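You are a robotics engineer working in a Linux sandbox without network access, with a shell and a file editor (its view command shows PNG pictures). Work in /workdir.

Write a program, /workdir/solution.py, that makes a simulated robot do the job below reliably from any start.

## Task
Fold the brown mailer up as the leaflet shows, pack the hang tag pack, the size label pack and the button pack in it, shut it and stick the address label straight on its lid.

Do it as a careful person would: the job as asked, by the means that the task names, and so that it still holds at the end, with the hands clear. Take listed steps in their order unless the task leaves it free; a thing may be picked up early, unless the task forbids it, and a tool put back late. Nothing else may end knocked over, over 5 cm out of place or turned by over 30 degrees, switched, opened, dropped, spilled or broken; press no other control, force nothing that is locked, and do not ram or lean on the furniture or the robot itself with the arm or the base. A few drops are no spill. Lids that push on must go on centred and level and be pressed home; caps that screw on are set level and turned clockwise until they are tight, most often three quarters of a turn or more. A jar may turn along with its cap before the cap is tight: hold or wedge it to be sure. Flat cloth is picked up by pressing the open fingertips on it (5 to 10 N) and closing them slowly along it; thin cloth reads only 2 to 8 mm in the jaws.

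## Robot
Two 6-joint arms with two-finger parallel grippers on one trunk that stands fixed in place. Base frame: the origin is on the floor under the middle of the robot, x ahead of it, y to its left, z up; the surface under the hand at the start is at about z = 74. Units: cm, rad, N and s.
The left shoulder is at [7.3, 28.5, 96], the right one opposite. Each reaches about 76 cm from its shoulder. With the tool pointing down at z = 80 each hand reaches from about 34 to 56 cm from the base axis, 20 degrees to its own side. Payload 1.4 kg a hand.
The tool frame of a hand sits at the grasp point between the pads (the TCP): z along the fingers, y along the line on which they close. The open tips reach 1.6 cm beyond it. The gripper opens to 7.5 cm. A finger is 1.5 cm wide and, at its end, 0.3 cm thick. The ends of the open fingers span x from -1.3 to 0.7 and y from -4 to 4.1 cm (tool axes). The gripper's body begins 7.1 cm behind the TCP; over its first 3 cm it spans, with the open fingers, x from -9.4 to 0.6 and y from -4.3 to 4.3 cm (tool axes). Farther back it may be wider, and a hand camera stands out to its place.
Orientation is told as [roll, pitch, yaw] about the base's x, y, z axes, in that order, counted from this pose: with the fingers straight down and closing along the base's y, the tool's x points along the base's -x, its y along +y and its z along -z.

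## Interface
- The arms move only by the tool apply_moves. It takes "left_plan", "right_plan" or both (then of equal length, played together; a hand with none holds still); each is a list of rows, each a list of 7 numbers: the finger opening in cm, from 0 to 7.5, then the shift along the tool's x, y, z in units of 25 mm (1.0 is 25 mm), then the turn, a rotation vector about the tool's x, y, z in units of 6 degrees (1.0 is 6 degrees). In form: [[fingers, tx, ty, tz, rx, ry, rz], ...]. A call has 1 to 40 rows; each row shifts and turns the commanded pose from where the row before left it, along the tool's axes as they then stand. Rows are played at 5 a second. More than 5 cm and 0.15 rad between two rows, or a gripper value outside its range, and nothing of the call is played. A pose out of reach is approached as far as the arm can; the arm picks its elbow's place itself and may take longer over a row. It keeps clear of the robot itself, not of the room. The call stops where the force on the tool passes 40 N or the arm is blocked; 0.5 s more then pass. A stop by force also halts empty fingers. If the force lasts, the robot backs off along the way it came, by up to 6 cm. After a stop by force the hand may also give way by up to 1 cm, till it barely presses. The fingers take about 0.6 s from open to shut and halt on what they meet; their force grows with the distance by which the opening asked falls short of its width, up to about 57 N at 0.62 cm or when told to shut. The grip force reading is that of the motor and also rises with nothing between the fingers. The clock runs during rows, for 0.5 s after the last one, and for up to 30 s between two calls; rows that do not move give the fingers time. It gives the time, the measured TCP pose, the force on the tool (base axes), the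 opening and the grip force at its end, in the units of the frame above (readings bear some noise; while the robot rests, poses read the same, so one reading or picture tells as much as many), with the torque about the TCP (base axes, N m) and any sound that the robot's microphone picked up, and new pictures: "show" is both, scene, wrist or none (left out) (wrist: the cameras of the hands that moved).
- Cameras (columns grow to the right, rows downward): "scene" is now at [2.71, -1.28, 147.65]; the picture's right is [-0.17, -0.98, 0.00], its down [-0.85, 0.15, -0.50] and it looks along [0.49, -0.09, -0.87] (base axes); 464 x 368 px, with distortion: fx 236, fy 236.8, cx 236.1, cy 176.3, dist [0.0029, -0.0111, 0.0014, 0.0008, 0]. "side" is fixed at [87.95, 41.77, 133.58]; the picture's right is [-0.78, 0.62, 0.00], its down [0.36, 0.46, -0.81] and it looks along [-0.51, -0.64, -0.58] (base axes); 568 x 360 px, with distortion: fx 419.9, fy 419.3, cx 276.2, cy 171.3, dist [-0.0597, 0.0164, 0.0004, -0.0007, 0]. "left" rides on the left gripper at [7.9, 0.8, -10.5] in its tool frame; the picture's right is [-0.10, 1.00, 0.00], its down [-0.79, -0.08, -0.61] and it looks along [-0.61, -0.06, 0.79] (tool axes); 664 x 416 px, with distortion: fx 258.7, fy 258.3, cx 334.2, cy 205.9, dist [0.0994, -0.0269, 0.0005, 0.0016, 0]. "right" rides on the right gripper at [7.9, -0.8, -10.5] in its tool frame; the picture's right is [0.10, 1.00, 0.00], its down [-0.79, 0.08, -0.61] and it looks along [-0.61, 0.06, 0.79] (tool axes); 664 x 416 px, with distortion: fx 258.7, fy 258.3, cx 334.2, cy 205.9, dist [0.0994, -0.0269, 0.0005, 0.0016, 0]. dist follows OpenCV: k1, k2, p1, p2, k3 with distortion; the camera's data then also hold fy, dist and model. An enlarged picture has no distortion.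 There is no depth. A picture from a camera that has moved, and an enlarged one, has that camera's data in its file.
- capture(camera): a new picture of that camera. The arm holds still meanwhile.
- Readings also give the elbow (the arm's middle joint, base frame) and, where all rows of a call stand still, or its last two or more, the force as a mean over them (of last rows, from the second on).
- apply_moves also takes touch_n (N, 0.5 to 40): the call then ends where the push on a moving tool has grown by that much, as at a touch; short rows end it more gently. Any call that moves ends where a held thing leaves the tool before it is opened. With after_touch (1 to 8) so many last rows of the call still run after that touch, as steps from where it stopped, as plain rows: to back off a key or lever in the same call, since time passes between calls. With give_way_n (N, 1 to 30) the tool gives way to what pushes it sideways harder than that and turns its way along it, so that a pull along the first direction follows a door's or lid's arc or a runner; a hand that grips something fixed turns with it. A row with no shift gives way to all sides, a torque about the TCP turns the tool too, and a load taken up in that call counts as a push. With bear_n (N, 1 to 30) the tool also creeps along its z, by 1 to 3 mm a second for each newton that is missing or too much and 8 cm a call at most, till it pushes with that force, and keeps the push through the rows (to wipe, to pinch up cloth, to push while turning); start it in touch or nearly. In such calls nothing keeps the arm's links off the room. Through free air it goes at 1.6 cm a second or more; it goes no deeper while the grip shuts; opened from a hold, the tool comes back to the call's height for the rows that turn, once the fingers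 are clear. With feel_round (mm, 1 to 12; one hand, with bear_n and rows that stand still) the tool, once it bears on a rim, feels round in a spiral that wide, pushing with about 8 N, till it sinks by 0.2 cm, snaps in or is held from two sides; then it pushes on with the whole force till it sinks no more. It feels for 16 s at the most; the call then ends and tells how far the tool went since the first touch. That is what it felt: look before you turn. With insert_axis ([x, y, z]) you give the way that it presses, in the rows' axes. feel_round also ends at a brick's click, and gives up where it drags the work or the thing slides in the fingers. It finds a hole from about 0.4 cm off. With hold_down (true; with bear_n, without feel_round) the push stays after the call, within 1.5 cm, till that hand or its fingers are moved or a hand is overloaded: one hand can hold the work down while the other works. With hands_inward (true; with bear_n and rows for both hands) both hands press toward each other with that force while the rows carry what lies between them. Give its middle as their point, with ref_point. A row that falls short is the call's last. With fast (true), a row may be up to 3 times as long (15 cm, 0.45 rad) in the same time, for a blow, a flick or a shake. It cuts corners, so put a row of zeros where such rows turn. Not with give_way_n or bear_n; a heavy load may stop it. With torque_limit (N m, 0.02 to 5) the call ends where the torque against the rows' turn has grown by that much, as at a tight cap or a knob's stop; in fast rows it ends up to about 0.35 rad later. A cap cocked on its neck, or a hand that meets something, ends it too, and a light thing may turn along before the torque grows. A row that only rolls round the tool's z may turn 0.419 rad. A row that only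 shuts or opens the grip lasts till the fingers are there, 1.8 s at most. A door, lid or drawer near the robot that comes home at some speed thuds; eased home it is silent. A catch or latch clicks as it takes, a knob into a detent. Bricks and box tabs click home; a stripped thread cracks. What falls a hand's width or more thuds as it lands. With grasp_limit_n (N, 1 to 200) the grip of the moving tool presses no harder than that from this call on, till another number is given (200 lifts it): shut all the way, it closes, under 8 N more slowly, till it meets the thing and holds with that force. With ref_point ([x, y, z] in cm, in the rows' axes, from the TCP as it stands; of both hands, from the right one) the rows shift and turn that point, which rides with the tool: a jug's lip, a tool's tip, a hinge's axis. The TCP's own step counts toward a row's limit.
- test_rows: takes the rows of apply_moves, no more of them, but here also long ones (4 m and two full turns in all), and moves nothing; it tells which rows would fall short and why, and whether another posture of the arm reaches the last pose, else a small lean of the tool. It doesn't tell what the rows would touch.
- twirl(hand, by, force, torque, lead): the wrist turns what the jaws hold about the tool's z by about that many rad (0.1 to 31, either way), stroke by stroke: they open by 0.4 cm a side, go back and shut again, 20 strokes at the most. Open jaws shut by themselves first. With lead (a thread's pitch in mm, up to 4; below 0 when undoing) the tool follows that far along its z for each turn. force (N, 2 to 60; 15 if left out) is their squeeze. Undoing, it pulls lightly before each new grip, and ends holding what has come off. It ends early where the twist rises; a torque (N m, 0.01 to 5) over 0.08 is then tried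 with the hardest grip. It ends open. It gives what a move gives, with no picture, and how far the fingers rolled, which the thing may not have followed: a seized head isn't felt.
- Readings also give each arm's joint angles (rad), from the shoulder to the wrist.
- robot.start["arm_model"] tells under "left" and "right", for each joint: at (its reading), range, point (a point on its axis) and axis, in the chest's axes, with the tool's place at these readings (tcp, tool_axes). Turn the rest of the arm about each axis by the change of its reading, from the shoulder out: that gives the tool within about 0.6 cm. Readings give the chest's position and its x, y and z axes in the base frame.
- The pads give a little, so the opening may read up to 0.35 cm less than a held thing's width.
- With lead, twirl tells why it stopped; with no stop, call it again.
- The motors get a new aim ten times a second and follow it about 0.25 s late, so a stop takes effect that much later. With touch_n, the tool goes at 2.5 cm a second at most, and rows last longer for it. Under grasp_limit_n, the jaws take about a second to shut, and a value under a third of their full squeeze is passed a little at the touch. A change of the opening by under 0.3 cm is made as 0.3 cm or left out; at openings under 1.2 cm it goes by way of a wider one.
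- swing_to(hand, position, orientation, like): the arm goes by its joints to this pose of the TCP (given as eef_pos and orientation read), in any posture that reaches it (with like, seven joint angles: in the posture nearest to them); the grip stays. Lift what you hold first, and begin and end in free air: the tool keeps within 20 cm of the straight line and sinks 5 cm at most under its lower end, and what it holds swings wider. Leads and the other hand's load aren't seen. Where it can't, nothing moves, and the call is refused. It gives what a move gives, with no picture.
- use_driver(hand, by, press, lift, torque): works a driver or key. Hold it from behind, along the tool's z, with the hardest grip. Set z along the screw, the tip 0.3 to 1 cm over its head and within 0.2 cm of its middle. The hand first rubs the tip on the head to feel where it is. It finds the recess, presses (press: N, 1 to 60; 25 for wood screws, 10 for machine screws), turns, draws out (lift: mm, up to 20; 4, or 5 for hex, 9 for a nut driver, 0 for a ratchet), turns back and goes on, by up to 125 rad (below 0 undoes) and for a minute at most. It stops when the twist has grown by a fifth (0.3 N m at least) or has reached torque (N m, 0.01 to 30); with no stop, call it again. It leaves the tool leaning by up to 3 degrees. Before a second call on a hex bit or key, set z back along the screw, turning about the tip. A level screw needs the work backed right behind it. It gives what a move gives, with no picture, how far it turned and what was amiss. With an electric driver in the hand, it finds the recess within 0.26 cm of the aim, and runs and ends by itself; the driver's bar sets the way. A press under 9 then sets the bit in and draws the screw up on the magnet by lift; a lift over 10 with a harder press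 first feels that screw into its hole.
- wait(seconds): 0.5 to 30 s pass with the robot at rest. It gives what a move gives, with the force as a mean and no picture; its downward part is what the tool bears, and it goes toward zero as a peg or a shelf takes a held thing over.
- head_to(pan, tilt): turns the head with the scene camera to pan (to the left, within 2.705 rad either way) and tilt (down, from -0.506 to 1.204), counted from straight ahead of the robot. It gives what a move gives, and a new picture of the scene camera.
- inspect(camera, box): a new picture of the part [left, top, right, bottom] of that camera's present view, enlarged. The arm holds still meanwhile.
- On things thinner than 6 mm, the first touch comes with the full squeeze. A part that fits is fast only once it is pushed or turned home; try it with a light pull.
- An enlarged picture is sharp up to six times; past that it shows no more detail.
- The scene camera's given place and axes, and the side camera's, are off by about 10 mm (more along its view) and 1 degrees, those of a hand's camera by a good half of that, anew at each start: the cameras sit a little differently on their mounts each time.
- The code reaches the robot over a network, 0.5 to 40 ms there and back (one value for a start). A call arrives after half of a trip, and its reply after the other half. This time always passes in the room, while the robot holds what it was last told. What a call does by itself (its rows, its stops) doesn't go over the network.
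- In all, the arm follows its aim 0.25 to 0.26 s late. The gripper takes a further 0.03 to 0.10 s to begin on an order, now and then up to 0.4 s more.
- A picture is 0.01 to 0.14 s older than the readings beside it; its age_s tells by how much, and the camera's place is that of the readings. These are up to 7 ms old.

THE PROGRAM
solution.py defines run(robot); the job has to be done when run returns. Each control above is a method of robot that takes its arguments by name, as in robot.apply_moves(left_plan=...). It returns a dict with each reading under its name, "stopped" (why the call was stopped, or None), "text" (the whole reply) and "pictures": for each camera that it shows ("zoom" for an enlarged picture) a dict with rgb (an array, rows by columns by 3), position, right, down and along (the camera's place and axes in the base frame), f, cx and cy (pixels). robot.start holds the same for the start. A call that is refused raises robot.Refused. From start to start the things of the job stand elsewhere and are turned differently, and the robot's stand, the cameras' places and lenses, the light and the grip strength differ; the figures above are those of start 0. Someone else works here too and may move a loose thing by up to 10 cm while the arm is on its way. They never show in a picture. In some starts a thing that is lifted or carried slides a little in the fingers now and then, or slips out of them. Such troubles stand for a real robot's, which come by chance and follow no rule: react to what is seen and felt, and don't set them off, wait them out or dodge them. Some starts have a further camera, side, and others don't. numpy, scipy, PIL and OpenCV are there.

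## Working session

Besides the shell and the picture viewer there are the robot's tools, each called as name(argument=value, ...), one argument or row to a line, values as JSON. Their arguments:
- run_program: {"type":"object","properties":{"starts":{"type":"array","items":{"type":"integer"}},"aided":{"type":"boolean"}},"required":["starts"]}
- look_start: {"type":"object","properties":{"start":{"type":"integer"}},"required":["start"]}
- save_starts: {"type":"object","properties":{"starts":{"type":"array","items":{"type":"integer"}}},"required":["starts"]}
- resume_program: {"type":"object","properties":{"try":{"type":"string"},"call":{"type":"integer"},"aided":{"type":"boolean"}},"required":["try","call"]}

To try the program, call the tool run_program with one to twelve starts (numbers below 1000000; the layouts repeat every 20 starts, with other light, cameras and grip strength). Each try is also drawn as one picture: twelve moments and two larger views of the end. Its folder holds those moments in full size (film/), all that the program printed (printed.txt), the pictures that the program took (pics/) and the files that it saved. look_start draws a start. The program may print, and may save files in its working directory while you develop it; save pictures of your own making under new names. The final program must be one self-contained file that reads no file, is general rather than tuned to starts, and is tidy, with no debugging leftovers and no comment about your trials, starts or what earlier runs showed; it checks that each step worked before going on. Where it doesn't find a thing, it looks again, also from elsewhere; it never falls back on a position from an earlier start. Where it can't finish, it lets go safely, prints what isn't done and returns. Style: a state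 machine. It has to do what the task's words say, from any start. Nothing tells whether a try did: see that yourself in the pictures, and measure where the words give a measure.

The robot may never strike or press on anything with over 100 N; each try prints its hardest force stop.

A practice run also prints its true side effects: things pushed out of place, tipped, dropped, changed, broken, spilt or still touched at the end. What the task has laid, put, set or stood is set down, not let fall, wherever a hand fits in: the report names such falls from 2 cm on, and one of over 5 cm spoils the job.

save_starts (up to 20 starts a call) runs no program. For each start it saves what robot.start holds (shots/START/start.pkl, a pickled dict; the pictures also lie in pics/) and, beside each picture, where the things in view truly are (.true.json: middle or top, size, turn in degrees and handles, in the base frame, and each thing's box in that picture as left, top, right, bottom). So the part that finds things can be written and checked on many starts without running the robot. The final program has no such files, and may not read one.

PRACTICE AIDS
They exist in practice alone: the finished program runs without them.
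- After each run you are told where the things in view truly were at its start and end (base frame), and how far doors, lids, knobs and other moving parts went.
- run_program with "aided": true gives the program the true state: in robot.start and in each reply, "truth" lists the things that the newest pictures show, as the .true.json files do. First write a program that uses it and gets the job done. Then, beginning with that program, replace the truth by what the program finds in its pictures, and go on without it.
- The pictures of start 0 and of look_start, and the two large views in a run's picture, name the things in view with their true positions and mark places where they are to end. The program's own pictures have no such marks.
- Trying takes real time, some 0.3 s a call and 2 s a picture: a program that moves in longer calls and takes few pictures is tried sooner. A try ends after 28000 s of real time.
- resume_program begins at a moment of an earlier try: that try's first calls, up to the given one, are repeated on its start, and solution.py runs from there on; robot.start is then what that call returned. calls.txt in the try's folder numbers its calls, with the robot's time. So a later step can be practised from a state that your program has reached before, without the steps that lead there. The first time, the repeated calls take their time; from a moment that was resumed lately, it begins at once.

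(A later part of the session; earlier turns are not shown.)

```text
truly, parts that move: brown mailer left wall top turns from 90 (shut) to 0 (open) degrees: 0 at the start, -0.9 to 82.2 on the way, 81 at the end; brown mailer left outer wall turns from 90 (shut) to 0 (open) degrees: -0 at the start, -0.1 to 90.4 on the way, 89.6 at the end; brown mailer left front ear turns from 90 (shut) to 0 (open) degrees: -0 at the start, -9.9 to 90.1 on the way, 89.5 at the end; brown mailer left inner wall turns from 90 (shut) to 0 (open) degrees: 0 at the start, -0.3 to 126.4 on the way, 98.2 at the end; brown mailer right front ear turns from 90 (shut) to 0 (open) degrees: -0 at the start, -9.9 to 101.7 on the way, 89.5 at the end; brown mailer left back ear turns from 90 (shut) to 0 (open) degrees: 0 at the start, 0 to 163.9 on the way, 89.5 at the end; brown mailer right wall top turns from 90 (shut) to 0 (open) degrees: 0 at the start, -0.8 to 79.9 on the way, 75.4 at the end; brown mailer right inner wall turns from 90 (shut) to 0 (open) degrees: 0 at the start, -0.7 to 124.7 on the way, 103.8 at the end
While raising the front wall: stopped in row 5 (left hand): the force on the tool passed its limit at 40 N (the readings are from after the stop); the commanded pose is now the measured one
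The mailer is shut; the label lies 0.2 cm from its place, turned by 0 degrees.

start 184: the program ran to its end; ended at 1146 s after 776 calls; force stops 0; side effects: none; picture: runs/135_start184/film.png
truly, at the start (base frame, cm): brown mailer middle [38.0, -3.7, 74.1], turned -127.0 degrees; hang tag pack middle [46.7, -35.3, 74.8], turned -75.0 degrees; brown mailer inside top [38.3, -3.9, 74.3], turned -127.0 degrees; size label pack middle [64.9, -29.2, 74.8], turned 131.0 degrees; button pack middle [36.4, -32.3, 74.8], turned -118.0 degrees; address label middle [52.1, 21.1, 81.5], turned -96.0 degrees; yellow t-shirt middle [41.0, 47.3, 76.6], its own corners (two of the hem, then the upper outer ends) [[46.6, 51.8, 76.0], [46.3, 48.6, 74.5], [40.7, 50.1, 74.5], [46.4, 36.9, 74.5]], the middle of its top edge [37.6, 45.7, 74.8], 23% lying open; brown mailer right inner wall middle [26.7, -18.9, 74.1], turned to 0.0 degrees (shut 90.0, open 0.0); brown mailer right wall top middle [28.7, -16.1, 74.1], turned to 0.0 degrees (shut 90.0, open 0.0); brown mailer right back ear middle [38.4, -17.7, 74.1], turned to 0.0 degrees (shut 90.0, open 0.0); brown mailer right outer wall middle [30.8, -13.3, 74.1], turned to -0.0 degrees (shut 90.0, open 0.0); brown mailer right lid wing middle [46.0, -22.1, 74.1], turned to 0.0 degrees (shut 90.0, open 0.0); brown mailer right front ear middle [24.5, -7.4, 74.1], turned to -0.0 degrees (shut 90.0, open 0.0); shirt tray middle [52.0, 46.5, 76.0], turned -90.0 degrees; brown mailer back wall middle [45.0, -8.9, 74.1], turned to -0.0 degrees (shut 90.0, open 0.0); brown mailer lid middle [52.0, -14.0, 74.1], turned to -0.0 degrees (shut 90.0, open 0.0)
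truly, at the end (base frame, cm): brown mailer middle [42.5, -3.4, 74.1], turned -96.0 degrees; hang tag pack middle [43.2, -3.3, 75.1], turned 84.0 degrees; brown mailer inside top [42.9, -3.5, 74.3], turned -96.0 degrees; size label pack middle [43.2, -3.4, 76.8], turned -97.0 degrees; button pack middle [43.2, -3.3, 78.5], turned 83.0 degrees; address label middle [42.4, -5.8, 80.4], turned -97.0 degrees; brown mailer left wall top middle [43.5, 5.0, 80.5], turned to 78.3 degrees (shut 90.0, open 0.0); brown mailer right wall top middle [41.6, -11.9, 80.5], turned to 76.0 degrees (shut 90.0, open 0.0); brown mailer left front ear middle [40.3, 5.4, 77.2], turned to 89.5 degrees (shut 90.0, open 0.0); brown mailer right front ear middle [38.4, -11.5, 77.2], turned to 89.5 degrees (shut 90.0, open 0.0); brown mailer left lid wing middle [43.5, 4.2, 77.9], turned to 90.3 degrees (shut 90.0, open 0.0); brown mailer left outer wall middle [43.5, 5.4, 77.3], turned to 89.7 degrees (shut 90.0, open 0.0); brown mailer left inner wall middle [43.4, 4.7, 77.5], turned to 100.9 degrees (shut 90.0, open 0.0); brown mailer right outer wall middle [41.5, -12.2, 77.3], turned to 89.7 degrees (shut 90.0, open 0.0); brown mailer right lid wing middle [41.7, -11.1, 77.9], turned to 89.7 degrees (shut 90.0, open 0.0); brown mailer right inner wall middle [41.6, -11.5, 77.5], turned to 103.1 degrees (shut 90.0, open 0.0)
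truly, parts that move: brown mailer right inner wall turns from 90 (shut) to 0 (open) degrees: 0 at the start, -0.1 to 123.6 on the way, 103.1 at the end; brown mailer right wall top turns from 90 (shut) to 0 (open) degrees: 0 at the start, -0.5 to 79.5 on the way, 76 at the end; brown mailer right back ear turns from 90 (shut) to 0 (open) degrees: 0 at the start, 0 to 163.7 on the way, 89.5 at the end; brown mailer right outer wall turns from 90 (shut) to 0 (open) degrees: -0 at the start, -0.1 to 90.8 on the way, 89.7 at the end; brown mailer right lid wing turns from 90 (shut) to 0 (open) degrees: 0 at the start, 0 to 172 on the way, 89.7 at the end; brown mailer right front ear turns from 90 (shut) to 0 (open) degrees: -0 at the start, -22.1 to 101.8 on the way, 89.5 at the end; brown mailer back wall turns from 90 (shut) to 0 (open) degrees: -0 at the start, -0.1 to 91.2 on the way, 91.1 at the end; brown mailer lid turns from 90 (shut) to 0 (open) degrees: -0 at the start, -1.1 to 91.3 on the way, 91.3 at the end
The mailer is shut; the label lies 0.3 cm from its place, turned by 0 degrees.

start 185: the program ran to its end; ended at 1224 s after 848 calls; force stops 0; side effects: none; picture: runs/135_start185/film.png
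truly, at the start (base frame, cm): brown mailer middle [33.2, 3.2, 74.1], turned -105.0 degrees; hang tag pack middle [57.9, -18.5, 74.8], turned -118.0 degrees; brown mailer inside top [33.6, 3.1, 74.3], turned -105.0 degrees; size label pack middle [41.3, -28.3, 74.8], turned 16.0 degrees; button pack middle [28.8, -24.4, 74.8], turned 23.0 degrees; address label middle [46.8, 27.4, 81.5], turned -67.0 degrees; brown mailer right inner wall middle [28.2, -15.1, 74.1], turned to 0.0 degrees (shut 90.0, open 0.0); brown mailer right back ear middle [38.7, -9.7, 74.1], turned to 0.0 degrees (shut 90.0, open 0.0); brown mailer front wall middle [24.7, 5.5, 74.1], turned to 0.0 degrees (shut 90.0, open 0.0); brown mailer right wall top middle [29.1, -11.8, 74.1], turned to 0.0 degrees (shut 90.0, open 0.0); brown mailer left outer wall middle [36.4, 14.8, 74.1], turned to -0.0 degrees (shut 90.0, open 0.0); brown mailer left front ear middle [27.7, 16.1, 74.1], turned to -0.0 degrees (shut 90.0, open 0.0); brown mailer right outer wall middle [30.1, -8.4, 74.1], turned to -0.0 degrees (shut 90.0, open 0.0); brown mailer back wall middle [41.7, 0.9, 74.1], turned to -0.0 degrees (shut 90.0, open 0.0); brown mailer left wall top middle [37.3, 18.1, 74.1], turned to 0.0 degrees (shut 90.0, open 0.0); brown mailer left back ear middle [44.5, 11.5, 74.1], turned to 0.0 degrees (shut 90.0, open 0.0)
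truly, at the end (base frame, cm): brown mailer middle [41.8, -4.0, 74.1], turned -92.0 degrees; hang tag pack middle [42.4, -3.7, 75.1], turned 87.0 degrees; brown mailer inside top [42.2, -4.0, 74.3], turned -92.0 degrees; button pack middle [42.7, -4.0, 78.5], turned 87.0 degrees; address label middle [42.1, -6.3, 80.4], turned -92.0 degrees; brown mailer right wall top middle [41.6, -12.5, 80.5], turned to 77.2 degrees (shut 90.0, open 0.0); brown mailer right front ear middle [38.4, -12.4, 77.2], turned to 89.5 degrees (shut 90.0, open 0.0); brown mailer left wall top middle [42.1, 4.5, 80.5], turned to 78.9 degrees (shut 90.0, open 0.0); brown mailer left front ear middle [38.9, 4.6, 77.2], turned to 89.5 degrees (shut 90.0, open 0.0); brown mailer right outer wall middle [41.6, -12.9, 77.3], turned to 89.7 degrees (shut 90.0, open 0.0); brown mailer right lid wing middle [41.7, -11.6, 77.9], turned to 92.3 degrees (shut 90.0, open 0.0); brown mailer right inner wall middle [41.6, -12.2, 77.5], turned to 102.0 degrees (shut 90.0, open 0.0); brown mailer left outer wall middle [42.1, 4.8, 77.3], turned to 89.7 degrees (shut 90.0, open 0.0); brown mailer left inner wall middle [42.1, 4.1, 77.5], turned to 100.3 degrees (shut 90.0, open 0.0); brown mailer left lid wing middle [42.2, 3.5, 77.9], turned to 93.3 degrees (shut 90.0, open 0.0); brown mailer right back ear middle [44.7, -12.6, 77.1], turned to 89.5 degrees (shut 90.0, open 0.0)
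truly, parts that move: brown mailer right inner wall turns from 90 (shut) to 0 (open) degrees: 0 at the start, 0 to 122.9 on the way, 102 at the end; brown mailer right back ear turns from 90 (shut) to 0 (open) degrees: 0 at the start, 0 to 162.5 on the way, 89.5 at the end; brown mailer front wall turns from 90 (shut) to 0 (open) degrees: 0 at the start, 0 to 145.3 on the way, 89.3 at the end; brown mailer right wall top turns from 90 (shut) to 0 (open) degrees: 0 at the start, -1.1 to 80.7 on the way, 77.2 at the end; brown mailer left outer wall turns from 90 (shut) to 0 (open) degrees: -0 at the start, -0.1 to 90.4 on the way, 89.7 at the end; brown mailer left front ear turns from 90 (shut) to 0 (open) degrees: -0 at the start, -23.8 to 90.1 on the way, 89.5 at the end; brown mailer right outer wall turns from 90 (shut) to 0 (open) degrees: -0 at the start, -0.1 to 90.4 on the way, 89.7 at the end; brown mailer back wall turns from 90 (shut) to 0 (open) degrees: -0 at the start, -0.1 to 91.2 on the way, 91.1 at the end
The mailer is shut; the label lies 0.1 cm from its place, turned by 1 degrees.

start 186: the program ran to its end; ended at 1244 s after 838 calls; force stops 0; side effects: none; picture: runs/135_start186/film.png
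truly, at the start (base frame, cm): brown mailer middle [42.5, 4.9, 74.1], turned -91.0 degrees; hang tag pack middle [53.8, -18.3, 74.8], turned -93.0 degrees; brown mailer inside top [42.9, 4.9, 74.3], turned -91.0 degrees; size label pack middle [64.3, -17.3, 74.8], turned 109.0 degrees; button pack middle [42.9, -37.3, 74.8], turned -13.0 degrees; address label middle [51.5, 26.0, 81.5], turned -100.0 degrees; brown mailer left front ear middle [34.0, 16.1, 74.1], turned to -0.0 degrees (shut 90.0, open 0.0); brown mailer front wall middle [33.7, 5.1, 74.1], turned to 0.0 degrees (shut 90.0, open 0.0); brown mailer right inner wall middle [42.1, -14.0, 74.1], turned to 0.0 degrees (shut 90.0, open 0.0); brown mailer left outer wall middle [42.7, 16.9, 74.1], turned to -0.0 degrees (shut 90.0, open 0.0); brown mailer right wall top middle [42.2, -10.5, 74.1], turned to 0.0 degrees (shut 90.0, open 0.0); brown mailer left wall top middle [42.8, 20.4, 74.1], turned to 0.0 degrees (shut 90.0, open 0.0); brown mailer right front ear middle [33.6, -5.9, 74.1], turned to -0.0 degrees (shut 90.0, open 0.0); brown mailer left inner wall middle [42.9, 23.8, 74.1], turned to 0.0 degrees (shut 90.0, open 0.0); brown mailer right outer wall middle [42.3, -7.1, 74.1], turned to -0.0 degrees (shut 90.0, open 0.0); brown mailer left back ear middle [51.4, 15.8, 74.1], turned to 0.0 degrees (shut 90.0, open 0.0)
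truly, at the end (base frame, cm): brown mailer middle [43.0, -5.2, 74.1], turned -93.0 degrees; hang tag pack middle [43.5, -5.0, 75.1], turned 87.0 degrees; brown mailer inside top [43.4, -5.2, 74.3], turned -93.0 degrees; size label pack middle [43.4, -5.2, 76.8], turned -93.0 degrees; button pack middle [43.8, -5.1, 78.5], turned 86.0 degrees; address label middle [43.0, -7.6, 80.4], turned -93.0 degrees; brown mailer right wall top middle [42.6, -13.7, 80.5], turned to 78.5 degrees (shut 90.0, open 0.0); brown mailer right front ear middle [39.4, -13.6, 77.2], turned to 89.5 degrees (shut 90.0, open 0.0); brown mailer left wall top middle [43.4, 3.3, 80.5], turned to 82.0 degrees (shut 90.0, open 0.0); brown mailer left front ear middle [40.2, 3.4, 77.2], turned to 89.5 degrees (shut 90.0, open 0.0); brown mailer right outer wall middle [42.6, -14.0, 77.3], turned to 89.7 degrees (shut 90.0, open 0.0); brown mailer right inner wall middle [42.6, -13.3, 77.5], turned to 100.7 degrees (shut 90.0, open 0.0); brown mailer right lid wing middle [42.8, -12.7, 77.9], turned to 94.1 degrees (shut 90.0, open 0.0); brown mailer left outer wall middle [43.4, 3.6, 77.3], turned to 89.6 degrees (shut 90.0, open 0.0); brown mailer left lid wing middle [43.5, 2.3, 77.9], turned to 93.9 degrees (shut 90.0, open 0.0); brown mailer left inner wall middle [43.4, 2.9, 77.4], turned to 97.2 degrees (shut 90.0, open 0.0)
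truly, parts that move: brown mailer left front ear turns from 90 (shut) to 0 (open) degrees: -0 at the start, -25.6 to 97.1 on the way, 89.5 at the end; brown mailer front wall turns from 90 (shut) to 0 (open) degrees: 0 at the start, 0 to 145.9 on the way, 89.4 at the end; brown mailer right inner wall turns from 90 (shut) to 0 (open) degrees: 0 at the start, 0 to 123.3 on the way, 100.7 at the end; brown mailer left outer wall turns from 90 (shut) to 0 (open) degrees: -0 at the start, -0.1 to 91.6 on the way, 89.6 at the end; brown mailer right wall top turns from 90 (shut) to 0 (open) degrees: 0 at the start, -0.6 to 80.9 on the way, 78.5 at the end; brown mailer left wall top turns from 90 (shut) to 0 (open) degrees: 0 at the start, -0.5 to 82.3 on the way, 82 at the end; brown mailer right front ear turns from 90 (shut) to 0 (open) degrees: -0 at the start, -25.6 to 101.4 on the way, 89.5 at the end; brown mailer left inner wall turns from 90 (shut) to 0 (open) degrees: 0 at the start, -0.2 to 126.8 on the way, 97.2 at the end
While packing the packs: the button pack is not where it was
The mailer is shut; the label lies 0.4 cm from its place, turned by 0 degrees.

start 187: the program ran to its end; ended at 1220 s after 824 calls; force stops 0; side effects: none; picture: runs/135_start187/film.png
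truly, at the start (base frame, cm): brown mailer middle [44.1, 2.3, 74.1], turned -88.0 degrees; hang tag pack middle [51.4, -30.1, 74.8], turned -30.0 degrees; brown mailer inside top [44.5, 2.3, 74.3], turned -88.0 degrees; size label pack middle [59.5, -17.2, 74.8], turned -83.0 degrees; button pack middle [31.9, -20.0, 74.8], turned 162.0 degrees; address label middle [60.1, 31.5, 81.5], turned -116.0 degrees; brown mailer left front ear middle [35.1, 13.0, 74.1], turned to -0.0 degrees (shut 90.0, open 0.0); brown mailer right front ear middle [35.7, -9.0, 74.1], turned to -0.0 degrees (shut 90.0, open 0.0); brown mailer right inner wall middle [44.6, -16.7, 74.1], turned to 0.0 degrees (shut 90.0, open 0.0); brown mailer right wall top middle [44.5, -13.2, 74.1], turned to 0.0 degrees (shut 90.0, open 0.0); brown mailer front wall middle [35.3, 2.0, 74.1], turned to 0.0 degrees (shut 90.0, open 0.0); brown mailer right outer wall middle [44.4, -9.7, 74.1], turned to -0.0 degrees (shut 90.0, open 0.0); brown mailer left outer wall middle [43.7, 14.2, 74.1], turned to -0.0 degrees (shut 90.0, open 0.0); brown mailer left wall top middle [43.6, 17.7, 74.1], turned to 0.0 degrees (shut 90.0, open 0.0); brown mailer left inner wall middle [43.5, 21.2, 74.1], turned to 0.0 degrees (shut 90.0, open 0.0); brown mailer right back ear middle [53.1, -8.5, 74.1], turned to 0.0 degrees (shut 90.0, open 0.0)
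truly, at the end (base frame, cm): brown mailer middle [41.4, -4.8, 74.1], turned -95.0 degrees; brown mailer inside top [41.8, -4.8, 74.3], turned -95.0 degrees; size label pack middle [41.9, -4.5, 76.8], turned 85.0 degrees; button pack middle [42.1, -4.8, 78.5], turned -94.0 degrees; address label middle [41.5, -7.2, 80.4], turned -95.0 degrees; brown mailer right wall top middle [40.7, -13.3, 80.5], turned to 77.7 degrees (shut 90.0, open 0.0); brown mailer left wall top middle [42.2, 3.7, 80.5], turned to 79.0 degrees (shut 90.0, open 0.0); brown mailer right front ear middle [37.5, -13.0, 77.2], turned to 89.5 degrees (shut 90.0, open 0.0); brown mailer left front ear middle [39.0, 4.0, 77.2], turned to 89.5 degrees (shut 90.0, open 0.0); brown mailer right outer wall middle [40.7, -13.6, 77.3], turned to 89.7 degrees (shut 90.0, open 0.0); brown mailer right inner wall middle [40.7, -12.9, 77.5], turned to 101.5 degrees (shut 90.0, open 0.0); brown mailer right lid wing middle [40.9, -12.3, 77.9], turned to 93.1 degrees (shut 90.0, open 0.0); brown mailer left outer wall middle [42.2, 4.0, 77.3], turned to 89.7 degrees (shut 90.0, open 0.0); brown mailer left lid wing middle [42.2, 2.7, 77.9], turned to 94.0 degrees (shut 90.0, open 0.0); brown mailer left inner wall middle [42.2, 3.3, 77.5], turned to 100.2 degrees (shut 90.0, open 0.0); brown mailer right back ear middle [43.8, -13.5, 77.1], turned to 89.5 degrees (shut 90.0, open 0.0)
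truly, parts that move: brown mailer left front ear turns from 90 (shut) to 0 (open) degrees: -0 at the start, -26.1 to 94.8 on the way, 89.5 at the end; brown mailer right front ear turns from 90 (shut) to 0 (open) degrees: -0 at the start, -26.1 to 101.6 on the way, 89.5 at the end; brown mailer right inner wall turns from 90 (shut) to 0 (open) degrees: 0 at the start, 0 to 123.3 on the way, 101.5 at the end; brown mailer right wall top turns from 90 (shut) to 0 (open) degrees: 0 at the start, -0.6 to 80.7 on the way, 77.7 at the end; brown mailer front wall turns from 90 (shut) to 0 (open) degrees: 0 at the start, 0 to 146.2 on the way, 89.3 at the end; brown mailer right outer wall turns from 90 (shut) to 0 (open) degrees: -0 at the start, -0.1 to 90.5 on the way, 89.7 at the end; brown mailer left outer wall turns from 90 (shut) to 0 (open) degrees: -0 at the start, -0.1 to 91.2 on the way, 89.7 at the end; brown mailer left wall top turns from 90 (shut) to 0 (open) degrees: 0 at the start, -0.6 to 80.4 on the way, 79 at the end
The mailer is shut; the label lies 0.2 cm from its place, turned by 0 degrees.

start 188: the program ran to its end; ended at 1153 s after 769 calls; force stops 0; side effects: none; picture: runs/135_start188/film.png
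truly, at the start (base frame, cm): brown mailer middle [39.3, 2.0, 74.1], turned -83.0 degrees; hang tag pack middle [46.1, -33.8, 74.8], turned -62.0 degrees; brown mailer inside top [39.7, 2.0, 74.3], turned -83.0 degrees; size label pack middle [57.6, -24.2, 74.8], turned -120.0 degrees; button pack middle [67.1, -19.1, 74.8], turned 32.0 degrees; address label middle [51.5, 24.6, 81.5], turned -96.0 degrees; brown mailer left front ear middle [29.3, 11.8, 74.1], turned to -0.0 degrees (shut 90.0, open 0.0); brown mailer right inner wall middle [41.6, -16.8, 74.1], turned to 0.0 degrees (shut 90.0, open 0.0); brown mailer front wall middle [30.6, 0.9, 74.1], turned to 0.0 degrees (shut 90.0, open 0.0); brown mailer right wall top middle [41.2, -13.4, 74.1], turned to 0.0 degrees (shut 90.0, open 0.0); brown mailer left outer wall middle [37.8, 13.9, 74.1], turned to -0.0 degrees (shut 90.0, open 0.0); brown mailer right front ear middle [32.0, -10.0, 74.1], turned to -0.0 degrees (shut 90.0, open 0.0); brown mailer right outer wall middle [40.8, -9.9, 74.1], turned to -0.0 degrees (shut 90.0, open 0.0); brown mailer left wall top middle [37.3, 17.4, 74.1], turned to 0.0 degrees (shut 90.0, open 0.0); brown mailer left inner wall middle [36.9, 20.8, 74.1], turned to 0.0 degrees (shut 90.0, open 0.0); brown mailer left back ear middle [46.5, 14.0, 74.1], turned to 0.0 degrees (shut 90.0, open 0.0)
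truly, at the end (base frame, cm): brown mailer middle [41.3, -5.0, 74.1], turned -93.0 degrees; size label pack middle [42.2, -5.5, 76.8], turned 87.0 degrees; button pack middle [42.0, -5.0, 78.5], turned 87.0 degrees; address label middle [41.4, -7.3, 80.4], turned -93.0 degrees; brown mailer right wall top middle [40.8, -13.5, 80.5], turned to 77.4 degrees (shut 90.0, open 0.0); brown mailer right front ear middle [37.6, -13.3, 77.2], turned to 89.5 degrees (shut 90.0, open 0.0); brown mailer left wall top middle [41.7, 3.5, 80.5], turned to 80.4 degrees (shut 90.0, open 0.0); brown mailer right outer wall middle [40.8, -13.8, 77.3], turned to 89.7 degrees (shut 90.0, open 0.0); brown mailer right lid wing middle [41.0, -12.6, 77.9], turned to 91.8 degrees (shut 90.0, open 0.0); brown mailer right inner wall middle [40.8, -13.1, 77.5], turned to 101.8 degrees (shut 90.0, open 0.0); brown mailer left front ear middle [38.5, 3.7, 77.2], turned to 89.5 degrees (shut 90.0, open 0.0); brown mailer left outer wall middle [41.7, 3.8, 77.3], turned to 89.6 degrees (shut 90.0, open 0.0); brown mailer right back ear middle [43.9, -13.7, 77.1], turned to 89.5 degrees (shut 90.0, open 0.0); brown mailer left lid wing middle [41.8, 2.6, 77.9], turned to 91.9 degrees (shut 90.0, open 0.0); brown mailer left inner wall middle [41.7, 3.1, 77.5], turned to 98.9 degrees (shut 90.0, open 0.0); brown mailer lid middle [41.3, -5.0, 80.2], turned to 91.3 degrees (shut 90.0, open 0.0)
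truly, parts that move: brown mailer left front ear turns from 90 (shut) to 0 (open) degrees: -0 at the start, -23.5 to 96.5 on the way, 89.5 at the end; brown mailer right inner wall turns from 90 (shut) to 0 (open) degrees: 0 at the start, 0 to 124.7 on the way, 101.8 at the end; brown mailer front wall turns from 90 (shut) to 0 (open) degrees: 0 at the start, 0 to 145.2 on the way, 89.3 at the end; brown mailer right wall top turns from 90 (shut) to 0 (open) degrees: 0 at the start, -0.4 to 81.6 on the way, 77.4 at the end; brown mailer left outer wall turns from 90 (shut) to 0 (open) degrees: -0 at the start, -0.1 to 91.6 on the way, 89.6 at the end; brown mailer right front ear turns from 90 (shut) to 0 (open) degrees: -0 at the start, -23.5 to 101.8 on the way, 89.5 at the end; brown mailer right outer wall turns from 90 (shut) to 0 (open) degrees: -0 at the start, -0.1 to 91.1 on the way, 89.7 at the end; brown mailer left wall top turns from 90 (shut) to 0 (open) degrees: 0 at the start, -0.8 to 81 on the way, 80.4 at the end
The mailer is shut; the label lies 0.2 cm from its place, turned by 0 degrees.

start 190: the program ran to its end; ended at 1065 s after 770 calls; force stops 0; side effects: trim buttons on the floor; trim buttons was dropped, not set down; picture: runs/135_start190/film.png
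truly, at the start (base frame, cm): brown mailer middle [38.8, 2.1, 74.1], turned -89.0 degrees; hang tag pack middle [52.0, -21.9, 74.8], turned 55.0 degrees; brown mailer inside top [39.2, 2.1, 74.3], turned -89.0 degrees; size label pack middle [52.2, -33.2, 74.8], turned 134.0 degrees; button pack middle [34.8, -28.5, 74.8], turned -106.0 degrees; address label middle [56.8, 24.7, 81.5], turned -63.0 degrees; brown mailer left front ear middle [29.8, 12.9, 74.1], turned to -0.0 degrees (shut 90.0, open 0.0); brown mailer front wall middle [30.0, 1.9, 74.1], turned to -0.0 degrees (shut 90.0, open 0.0); brown mailer left outer wall middle [38.5, 14.1, 74.1], turned to -0.0 degrees (shut 90.0, open 0.0); brown mailer left wall top middle [38.4, 17.6, 74.1], turned to 0.0 degrees (shut 90.0, open 0.0); brown mailer left inner wall middle [38.3, 21.0, 74.1], turned to 0.0 degrees (shut 90.0, open 0.0); brown mailer left back ear middle [47.2, 13.3, 74.1], turned to 0.0 degrees (shut 90.0, open 0.0); brown mailer back wall middle [47.6, 2.3, 74.1], turned to -0.0 degrees (shut 90.0, open 0.0); brown mailer right inner wall middle [39.3, -16.8, 74.1], turned to 0.0 degrees (shut 90.0, open 0.0); brown mailer right front ear middle [30.4, -9.1, 74.1], turned to -0.0 degrees (shut 90.0, open 0.0); brown mailer right wall top middle [39.2, -13.4, 74.1], turned to 0.0 degrees (shut 90.0, open 0.0)
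truly, at the end (base frame, cm): brown mailer middle [41.2, -4.4, 74.1], turned -94.0 degrees; hang tag pack middle [41.6, -4.7, 75.1], turned 86.0 degrees; brown mailer inside top [41.6, -4.5, 74.3], turned -94.0 degrees; size label pack middle [41.8, -4.5, 76.8], turned -94.0 degrees; button pack middle [28.0, -35.3, 0.8], turned 173.0 degrees; address label middle [56.8, 24.7, 81.5], turned -63.0 degrees; brown mailer right lid wing middle [46.5, -14.8, 86.0], turned to 0.3 degrees (shut 90.0, open 0.0); brown mailer right wall top middle [40.7, -12.9, 80.5], turned to 83.3 degrees (shut 90.0, open 0.0); brown mailer left wall top middle [41.7, 4.1, 80.5], turned to 84.1 degrees (shut 90.0, open 0.0); brown mailer left lid wing middle [47.8, 5.2, 86.0], turned to -0.1 degrees (shut 90.0, open 0.0); brown mailer right front ear middle [37.5, -12.7, 77.2], turned to 89.5 degrees (shut 90.0, open 0.0); brown mailer left front ear middle [38.5, 4.3, 77.2], turned to 89.5 degrees (shut 90.0, open 0.0); brown mailer right outer wall middle [40.6, -13.3, 77.3], turned to 89.6 degrees (shut 90.0, open 0.0); brown mailer right inner wall middle [40.7, -12.6, 77.4], turned to 96.0 degrees (shut 90.0, open 0.0); brown mailer left outer wall middle [41.7, 4.4, 77.3], turned to 89.6 degrees (shut 90.0, open 0.0); brown mailer left inner wall middle [41.7, 3.7, 77.4], turned to 95.2 degrees (shut 90.0, open 0.0)
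truly, parts that move: brown mailer left front ear turns from 90 (shut) to 0 (open) degrees: -0 at the start, -21.3 to 97.9 on the way, 89.5 at the end; brown mailer front wall turns from 90 (shut) to 0 (open) degrees: -0 at the start, -0 to 144.4 on the way, 89.2 at the end; brown mailer left outer wall turns from 90 (shut) to 0 (open) degrees: -0 at the start, -1.7 to 92.1 on the way, 89.6 at the end; brown mailer left wall top turns from 90 (shut) to 0 (open) degrees: 0 at the start, -2.2 to 85.3 on the way, 84.1 at the end; brown mailer left inner wall turns from 90 (shut) to 0 (open) degrees: 0 at the start, -0.2 to 126.4 on the way, 95.2 at the end; brown mailer left back ear turns from 90 (shut) to 0 (open) degrees: 0 at the start, 0 to 163.4 on the way, 89.5 at the end; brown mailer back wall turns from 90 (shut) to 0 (open) degrees: -0 at the start, -0.1 to 89.2 on the way, 89.2 at the end; brown mailer right inner wall turns from 90 (shut) to 0 (open) degrees: 0 at the start, -0.2 to 124.1 on the way, 96 at the end
Gave up packing the button pack. Not done: packing the packs; folding the lid's wings; shutting the lid; sticking the label on; pressing the label down

start 192: the program ran to its end; ended at 1217 s after 832 calls; force stops 2, the hardest at 40 N; side effects: none; picture: runs/135_start192/film.png
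truly, at the start (base frame, cm): brown mailer middle [43.3, 2.2, 74.1], turned -95.0 degrees; hang tag pack middle [50.1, -26.4, 74.8], turned -69.0 degrees; brown mailer inside top [43.7, 2.2, 74.3], turned -95.0 degrees; size label pack middle [59.8, -18.9, 74.8], turned 42.0 degrees; button pack middle [30.1, -30.5, 74.8], turned -67.0 degrees; address label middle [50.5, 25.9, 81.5], turned -54.0 degrees; brown mailer front wall middle [34.5, 2.9, 74.1], turned to 0.0 degrees (shut 90.0, open 0.0); brown mailer left front ear middle [35.5, 13.9, 74.1], turned to -0.0 degrees (shut 90.0, open 0.0); brown mailer right front ear middle [33.8, -8.1, 74.1], turned to -0.0 degrees (shut 90.0, open 0.0); brown mailer left outer wall middle [44.3, 14.2, 74.1], turned to -0.0 degrees (shut 90.0, open 0.0); brown mailer left wall top middle [44.5, 17.6, 74.1], turned to 0.0 degrees (shut 90.0, open 0.0); brown mailer right outer wall middle [42.3, -9.8, 74.1], turned to -0.0 degrees (shut 90.0, open 0.0); brown mailer right inner wall middle [41.8, -16.7, 74.1], turned to 0.0 degrees (shut 90.0, open 0.0); brown mailer right wall top middle [42.0, -13.2, 74.1], turned to 0.0 degrees (shut 90.0, open 0.0); brown mailer left inner wall middle [44.8, 21.1, 74.1], turned to 0.0 degrees (shut 90.0, open 0.0); brown mailer back wall middle [52.1, 1.5, 74.1], turned to -0.0 degrees (shut 90.0, open 0.0)
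truly, at the end (base frame, cm): brown mailer middle [42.1, -3.1, 74.1], turned -93.0 degrees; hang tag pack middle [42.8, -2.9, 75.1], turned 79.0 degrees; brown mailer inside top [42.5, -3.1, 74.3], turned -93.0 degrees; size label pack middle [42.7, -3.0, 76.8], turned 86.0 degrees; button pack middle [42.5, -2.9, 78.5], turned 86.0 degrees; address label middle [42.2, -5.5, 80.4], turned -93.0 degrees; brown mailer right wall top middle [41.6, -11.6, 80.4], turned to 90.6 degrees (shut 90.0, open 0.0); brown mailer left wall top middle [42.6, 5.4, 80.5], turned to 78.1 degrees (shut 90.0, open 0.0); brown mailer right front ear middle [38.4, -11.4, 77.2], turned to 89.5 degrees (shut 90.0, open 0.0); brown mailer left front ear middle [39.4, 5.6, 77.2], turned to 89.5 degrees (shut 90.0, open 0.0); brown mailer right outer wall middle [41.6, -11.9, 77.3], turned to 89.6 degrees (shut 90.0, open 0.0); brown mailer right lid wing middle [41.8, -10.7, 77.9], turned to 92.2 degrees (shut 90.0, open 0.0); brown mailer right inner wall middle [41.6, -11.2, 77.3], turned to 88.8 degrees (shut 90.0, open 0.0); brown mailer left outer wall middle [42.6, 5.7, 77.3], turned to 89.7 degrees (shut 90.0, open 0.0); brown mailer left lid wing middle [42.7, 4.5, 77.9], turned to 93.0 degrees (shut 90.0, open 0.0); brown mailer left inner wall middle [42.6, 5.0, 77.5], turned to 101.1 degrees (shut 90.0, open 0.0)
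truly, parts that move: brown mailer front wall turns from 90 (shut) to 0 (open) degrees: 0 at the start, 0 to 145.8 on the way, 89.3 at the end; brown mailer left front ear turns from 90 (shut) to 0 (open) degrees: -0 at the start, -25.1 to 90.1 on the way, 89.5 at the end; brown mailer right front ear turns from 90 (shut) to 0 (open) degrees: -0 at the start, -25.1 to 101.4 on the way, 89.5 at the end; brown mailer left outer wall turns from 90 (shut) to 0 (open) degrees: -0 at the start, -0.1 to 90.4 on the way, 89.7 at the end; brown mailer left wall top turns from 90 (shut) to 0 (open) degrees: 0 at the start, -0.8 to 80 on the way, 78.1 at the end; brown mailer right outer wall turns from 90 (shut) to 0 (open) degrees: -0 at the start, -0.1 to 90.6 on the way, 89.6 at the end; brown mailer right inner wall turns from 90 (shut) to 0 (open) degrees: 0 at the start, 0 to 123.7 on the way, 88.8 at the end; brown mailer right wall top turns from 90 (shut) to 0 (open) degrees: 0 at the start, -0.6 to 94.1 on the way, 90.6 at the end
While raising the front wall: stopped in row 6 (right hand): the force on the tool passed its limit at 40 N (the readings are from after the stop); the commanded pose is now the measured one
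While pressing the label down: stopped in row 5 (right hand): the force on the tool passed its limit at 40 N (the readings are from after the stop); the commanded pose is now the measured one
The mailer is shut; the label lies 0.2 cm from its place, turned by 0 degrees.

start 195: the program ran to its end; ended at 1190 s after 809 calls; force stops 0; side effects: none; picture: runs/135_start195/film.png
truly, at the start (base frame, cm): brown mailer middle [31.3, -1.1, 74.1], turned -94.0 degrees; hang tag pack middle [40.5, -29.0, 74.8], turned -95.0 degrees; brown mailer inside top [31.7, -1.1, 74.3], turned -94.0 degrees; size label pack middle [49.7, -23.5, 74.8], turned 9.0 degrees; button pack middle [56.5, -35.0, 74.8], turned 73.0 degrees; address label middle [52.9, 27.6, 81.5], turned -66.0 degrees; brown mailer front wall middle [22.6, -0.5, 74.1], turned to 0.0 degrees (shut 90.0, open 0.0); brown mailer left front ear middle [23.5, 10.5, 74.1], turned to -0.0 degrees (shut 90.0, open 0.0); brown mailer left outer wall middle [32.2, 10.9, 74.1], turned to -0.0 degrees (shut 90.0, open 0.0); brown mailer left wall top middle [32.5, 14.3, 74.1], turned to 0.0 degrees (shut 90.0, open 0.0); brown mailer back wall middle [40.1, -1.8, 74.1], turned to -0.0 degrees (shut 90.0, open 0.0); brown mailer right front ear middle [21.9, -11.4, 74.1], turned to -0.0 degrees (shut 90.0, open 0.0); brown mailer right outer wall middle [30.5, -13.1, 74.1], turned to -0.0 degrees (shut 90.0, open 0.0); brown mailer left back ear middle [40.8, 9.2, 74.1], turned to 0.0 degrees (shut 90.0, open 0.0); brown mailer left inner wall middle [32.7, 17.8, 74.1], turned to 0.0 degrees (shut 90.0, open 0.0); brown mailer right wall top middle [30.2, -16.6, 74.1], turned to 0.0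 degrees (shut 90.0, open 0.0)
truly, at the end (base frame, cm): brown mailer middle [41.2, -4.6, 74.1], turned -95.0 degrees; hang tag pack middle [41.8, -4.7, 75.1], turned 85.0 degrees; brown mailer inside top [41.6, -4.7, 74.3], turned -95.0 degrees; size label pack middle [41.8, -4.8, 76.8], turned 85.0 degrees; button pack middle [41.6, -4.5, 78.5], turned -102.0 degrees; address label middle [41.0, -7.0, 80.4], turned -95.0 degrees; brown mailer right wall top middle [40.5, -13.1, 80.5], turned to 78.1 degrees (shut 90.0, open 0.0); brown mailer left wall top middle [41.8, 3.8, 80.5], turned to 78.9 degrees (shut 90.0, open 0.0); brown mailer right front ear middle [37.3, -12.9, 77.2], turned to 89.5 degrees (shut 90.0, open 0.0); brown mailer right outer wall middle [40.4, -13.5, 77.3], turned to 89.7 degrees (shut 90.0, open 0.0); brown mailer right lid wing middle [40.6, -12.2, 77.9], turned to 92.8 degrees (shut 90.0, open 0.0); brown mailer right inner wall middle [40.5, -12.8, 77.5], turned to 101.1 degrees (shut 90.0, open 0.0); brown mailer left front ear middle [38.7, 4.1, 77.2], turned to 89.5 degrees (shut 90.0, open 0.0); brown mailer left outer wall middle [41.9, 4.2, 77.3], turned to 89.7 degrees (shut 90.0, open 0.0); brown mailer left lid wing middle [41.9, 2.9, 77.9], turned to 92.9 degrees (shut 90.0, open 0.0); brown mailer left inner wall middle [41.8, 3.5, 77.5], turned to 100.4 degrees (shut 90.0, open 0.0)
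truly, parts that move: brown mailer front wall turns from 90 (shut) to 0 (open) degrees: 0 at the start, 0 to 144.3 on the way, 89.3 at the end; brown mailer left front ear turns from 90 (shut) to 0 (open) degrees: -0 at the start, -21.1 to 92.3 on the way, 89.5 at the end; brown mailer left outer wall turns from 90 (shut) to 0 (open) degrees: -0 at the start, -0.1 to 90.8 on the way, 89.7 at the end; brown mailer left wall top turns from 90 (shut) to 0 (open) degrees: 0 at the start, -0.6 to 80.6 on the way, 78.9 at the end; brown mailer back wall turns from 90 (shut) to 0 (open) degrees: -0 at the start, -0 to 91.2 on the way, 91.1 at the end; brown mailer right front ear turns from 90 (shut) to 0 (open) degrees: -0 at the start, -21.1 to 101.4 on the way, 89.5 at the end; brown mailer right outer wall turns from 90 (shut) to 0 (open) degrees: -0 at the start, -0.1 to 90.4 on the way, 89.7 at the end; brown mailer left back ear turns from 90 (shut) to 0 (open) degrees: 0 at the start, 0 to 164.9 on the way, 89.5 at the end
While packing the packs: the hang tag pack is not where it was
The mailer is shut; the label lies 0.3 cm from its place, turned by 0 degrees.

start 199: the program ran to its end; ended at 1175 s after 788 calls; force stops 0; side effects: none; picture: runs/135_start199/film.png
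truly, at the start (base frame, cm): brown mailer middle [34.7, -0.9, 74.1], turned -70.0 degrees; hang tag pack middle [54.9, -34.7, 74.8], turned 83.0 degrees; brown mailer inside top [35.1, -0.8, 74.3], turned -70.0 degrees; size label pack middle [45.6, -31.8, 74.8], turned 4.0 degrees; button pack middle [55.1, -15.5, 74.8], turned 143.0 degrees; address label middle [49.0, 27.0, 81.5], turned -93.0 degrees; brown mailer right front ear middle [30.2, -14.2, 74.1], turned to -0.0 degrees (shut 90.0, open 0.0); brown mailer right inner wall middle [41.0, -18.8, 74.1], turned to 0.0 degrees (shut 90.0, open 0.0); brown mailer right wall top middle [39.9, -15.5, 74.1], turned to 0.0 degrees (shut 90.0, open 0.0); brown mailer left outer wall middle [30.7, 10.4, 74.1], turned to -0.0 degrees (shut 90.0, open 0.0); brown mailer left front ear middle [22.8, 6.5, 74.1], turned to -0.0 degrees (shut 90.0, open 0.0); brown mailer right outer wall middle [38.7, -12.2, 74.1], turned to -0.0 degrees (shut 90.0, open 0.0); brown mailer left wall top middle [29.5, 13.7, 74.1], turned to 0.0 degrees (shut 90.0, open 0.0); brown mailer left inner wall middle [28.3, 16.9, 74.1], turned to 0.0 degrees (shut 90.0, open 0.0); brown mailer front wall middle [26.4, -3.9, 74.1], turned to 0.0 degrees (shut 90.0, open 0.0); brown mailer left back ear middle [39.2, 12.3, 74.1], turned to 0.0 degrees (shut 90.0, open 0.0)
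truly, at the end (base frame, cm): brown mailer middle [42.0, -3.5, 74.1], turned -93.0 degrees; hang tag pack middle [42.7, -2.6, 75.1], turned 87.0 degrees; brown mailer inside top [42.4, -3.5, 74.3], turned -93.0 degrees; size label pack middle [42.6, -3.4, 76.8], turned 87.0 degrees; button pack middle [42.6, -3.2, 78.5], turned 86.0 degrees; address label middle [42.3, -5.8, 80.4], turned -93.0 degrees; brown mailer left wall top middle [42.5, 5.0, 80.5], turned to 83.2 degrees (shut 90.0, open 0.0); brown mailer right wall top middle [41.6, -12.0, 80.5], turned to 74.1 degrees (shut 90.0, open 0.0); brown mailer left front ear middle [39.3, 5.2, 77.2], turned to 89.5 degrees (shut 90.0, open 0.0); brown mailer right front ear middle [38.4, -11.8, 77.2], turned to 89.5 degrees (shut 90.0, open 0.0); brown mailer left outer wall middle [42.5, 5.4, 77.3], turned to 89.6 degrees (shut 90.0, open 0.0); brown mailer left lid wing middle [42.5, 4.1, 77.9], turned to 93.6 degrees (shut 90.0, open 0.0); brown mailer left inner wall middle [42.5, 4.6, 77.4], turned to 96.1 degrees (shut 90.0, open 0.0); brown mailer right outer wall middle [41.6, -12.3, 77.3], turned to 89.8 degrees (shut 90.0, open 0.0); brown mailer right inner wall middle [41.6, -11.6, 77.5], turned to 105.0 degrees (shut 90.0, open 0.0); brown mailer right lid wing middle [41.7, -11.1, 77.9], turned to 92.2 degrees (shut 90.0, open 0.0)
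truly, parts that move: brown mailer right front ear turns from 90 (shut) to 0 (open) degrees: -0 at the start, -23.5 to 102.1 on the way, 89.5 at the end; brown mailer right inner wall turns from 90 (shut) to 0 (open) degrees: 0 at the start, -0.3 to 124.7 on the way, 105 at the end; brown mailer right wall top turns from 90 (shut) to 0 (open) degrees: 0 at the start, -0.5 to 79.6 on the way, 74.1 at the end; brown mailer left outer wall turns from 90 (shut) to 0 (open) degrees: -0 at the start, -0.1 to 90.4 on the way, 89.6 at the end; brown mailer left front ear turns from 90 (shut) to 0 (open) degrees: -0 at the start, -23.5 to 90.1 on the way, 89.5 at the end; brown mailer right outer wall turns from 90 (shut) to 0 (open) degrees: -0 at the start, -0.1 to 90.4 on the way, 89.8 at the end; brown mailer left wall top turns from 90 (shut) to 0 (open) degrees: 0 at the start, -0.7 to 83.7 on the way, 83.2 at the end; brown mailer left inner wall turns from 90 (shut) to 0 (open) degrees: 0 at the start, 0 to 127.5 on the way, 96.1 at the end
The mailer is shut; the label lies 0.3 cm from its place, turned by 0 degrees.
```

```bash
cd /workdir && mkdir -p v135 && cp p1_core.py p2_see.py p2b_track.py p3_bench.py p4_fold.py p5_job.py solution.py v135/; ls runs/135_start190 runs/135_start190/film; ls runs/135_start190/pics | wc -l; head -c 1500 runs/135_start190/calls.txt; ls runs/135_start190/pics | tail -80 | tr '\n' ' '
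```

```text
runs/135_start190:
calls.txt
film
film.png
pics
printed.txt
solution.py

runs/135_start190/film:
00_0s.png
01_86s.png
02_207s.png
03_330s.png
04_485s.png
05_653s.png
06_811s.png
07_832s.png
08_945s.png
09_992s.png
10_1048s.png
11_1065s.png
474
1 2.0 s apply_moves
2 2.7 s swing_to
3 3.8 s apply_moves
4 4.5 s swing_to
5 5.5 s head_to
6 5.7 s inspect
7 6.7 s head_to
8 9.5 s apply_moves
9 10.2 s swing_to
10 11.1 s apply_moves
11 12.6 s apply_moves
12 13.3 s swing_to
13 14.3 s apply_moves
14 16.4 s apply_moves
15 17.1 s swing_to
16 18.0 s apply_moves
17 19.6 s apply_moves
18 20.3 s swing_to
19 21.2 s apply_moves
20 24.3 s apply_moves
21 25.1 s swing_to
22 26.0 s apply_moves
23 28.1 s apply_moves
24 28.8 s swing_to
25 29.7 s apply_moves
26 31.7 s apply_moves
27 32.4 s swing_to
28 33.3 s apply_moves
29 35.0 s apply_moves
30 35.7 s swing_to
31 36.6 s apply_moves
32 37.6 s apply_moves
33 38.3 s swing_to
34 39.2 s apply_moves
35 40.8 s apply_moves
36 41.5 s swing_to
37 42.4 s apply_moves
38 44.7 s apply_moves
39 45.4 s swing_to
40 46.4 s apply_moves
41 49.7 s apply_moves
42 50.4 s swing_to
43 51.4 s head_to
44 51.5 s inspect
45 54.3 s apply_moves
46 55.0 s swing_to
47 55.9 s apply_moves
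48 57.5 s apply_moves
49 58.2 s swing_to
50 59.1 s apply_moves
51 61.2 s apply_moves
52 61.9 s swing_to
53 62.9 s apply_moves
54 64.4 s apply_moves
55 65.1 s swing_to
56 66.0 s apply_moves
57 69.1 s apply_moves
58 69.9 s swing_to
59 70.8 s apply_moves
60 72.9 s apply_moves
61 73.6 s swing_to
62 74.5 s apply_moves
63 76.5 s apply_moves
64 77.2 s swing_to
65 78.1 s apply_moves
66 79.8 s apply_moves
67 80.5 s swing_to
68 81.5 s apply_moves
69 82.4 s apply_moves
70 83.1 s swing_to
71 84.0 s apply_moves
72 85.6 s apply_moves
73 86.3 s swing_to
74 702_scene.json 702_scene.png 705_right.json 705_right.png 708_right.json 708_right.png 711_right.json 711_right.png 716_scene.json 716_scene.png 717_zoom.json 717_zoom.png 718_left.json 718_left.png 719_right.json 719_right.png 724_scene.json 724_scene.png 727_right.json 727_right.png 730_right.json 730_right.png 733_right.json 733_right.png 738_scene.json 738_scene.png 739_zoom.json 739_zoom.png 740_left.json 740_left.png 741_right.json 741_right.png 746_scene.json 746_scene.png 749_right.json 749_right.png 752_right.json 752_right.png 755_right.json 755_right.png 760_scene.json 760_scene.png 761_zoom.json 761_zoom.png 762_left.json 762_left.png 763_right.json 763_right.png 768_scene.json 768_scene.png 771_right.json 771_right.png 774_right.json 774_right.png 777_right.json 777_right.png 782_scene.json 782_scene.png 783_zoom.json 783_zoom.png 784_left.json 784_left.png 785_right.json 785_right.png 790_scene.json 790_scene.png 793_right.json 793_right.png 796_right.json 796_right.png 799_right.json 799_right.png 804_scene.json 804_scene.png 805_zoom.json 805_zoom.png 806_left.json 806_left.png 807_right.json 807_right.png 
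```

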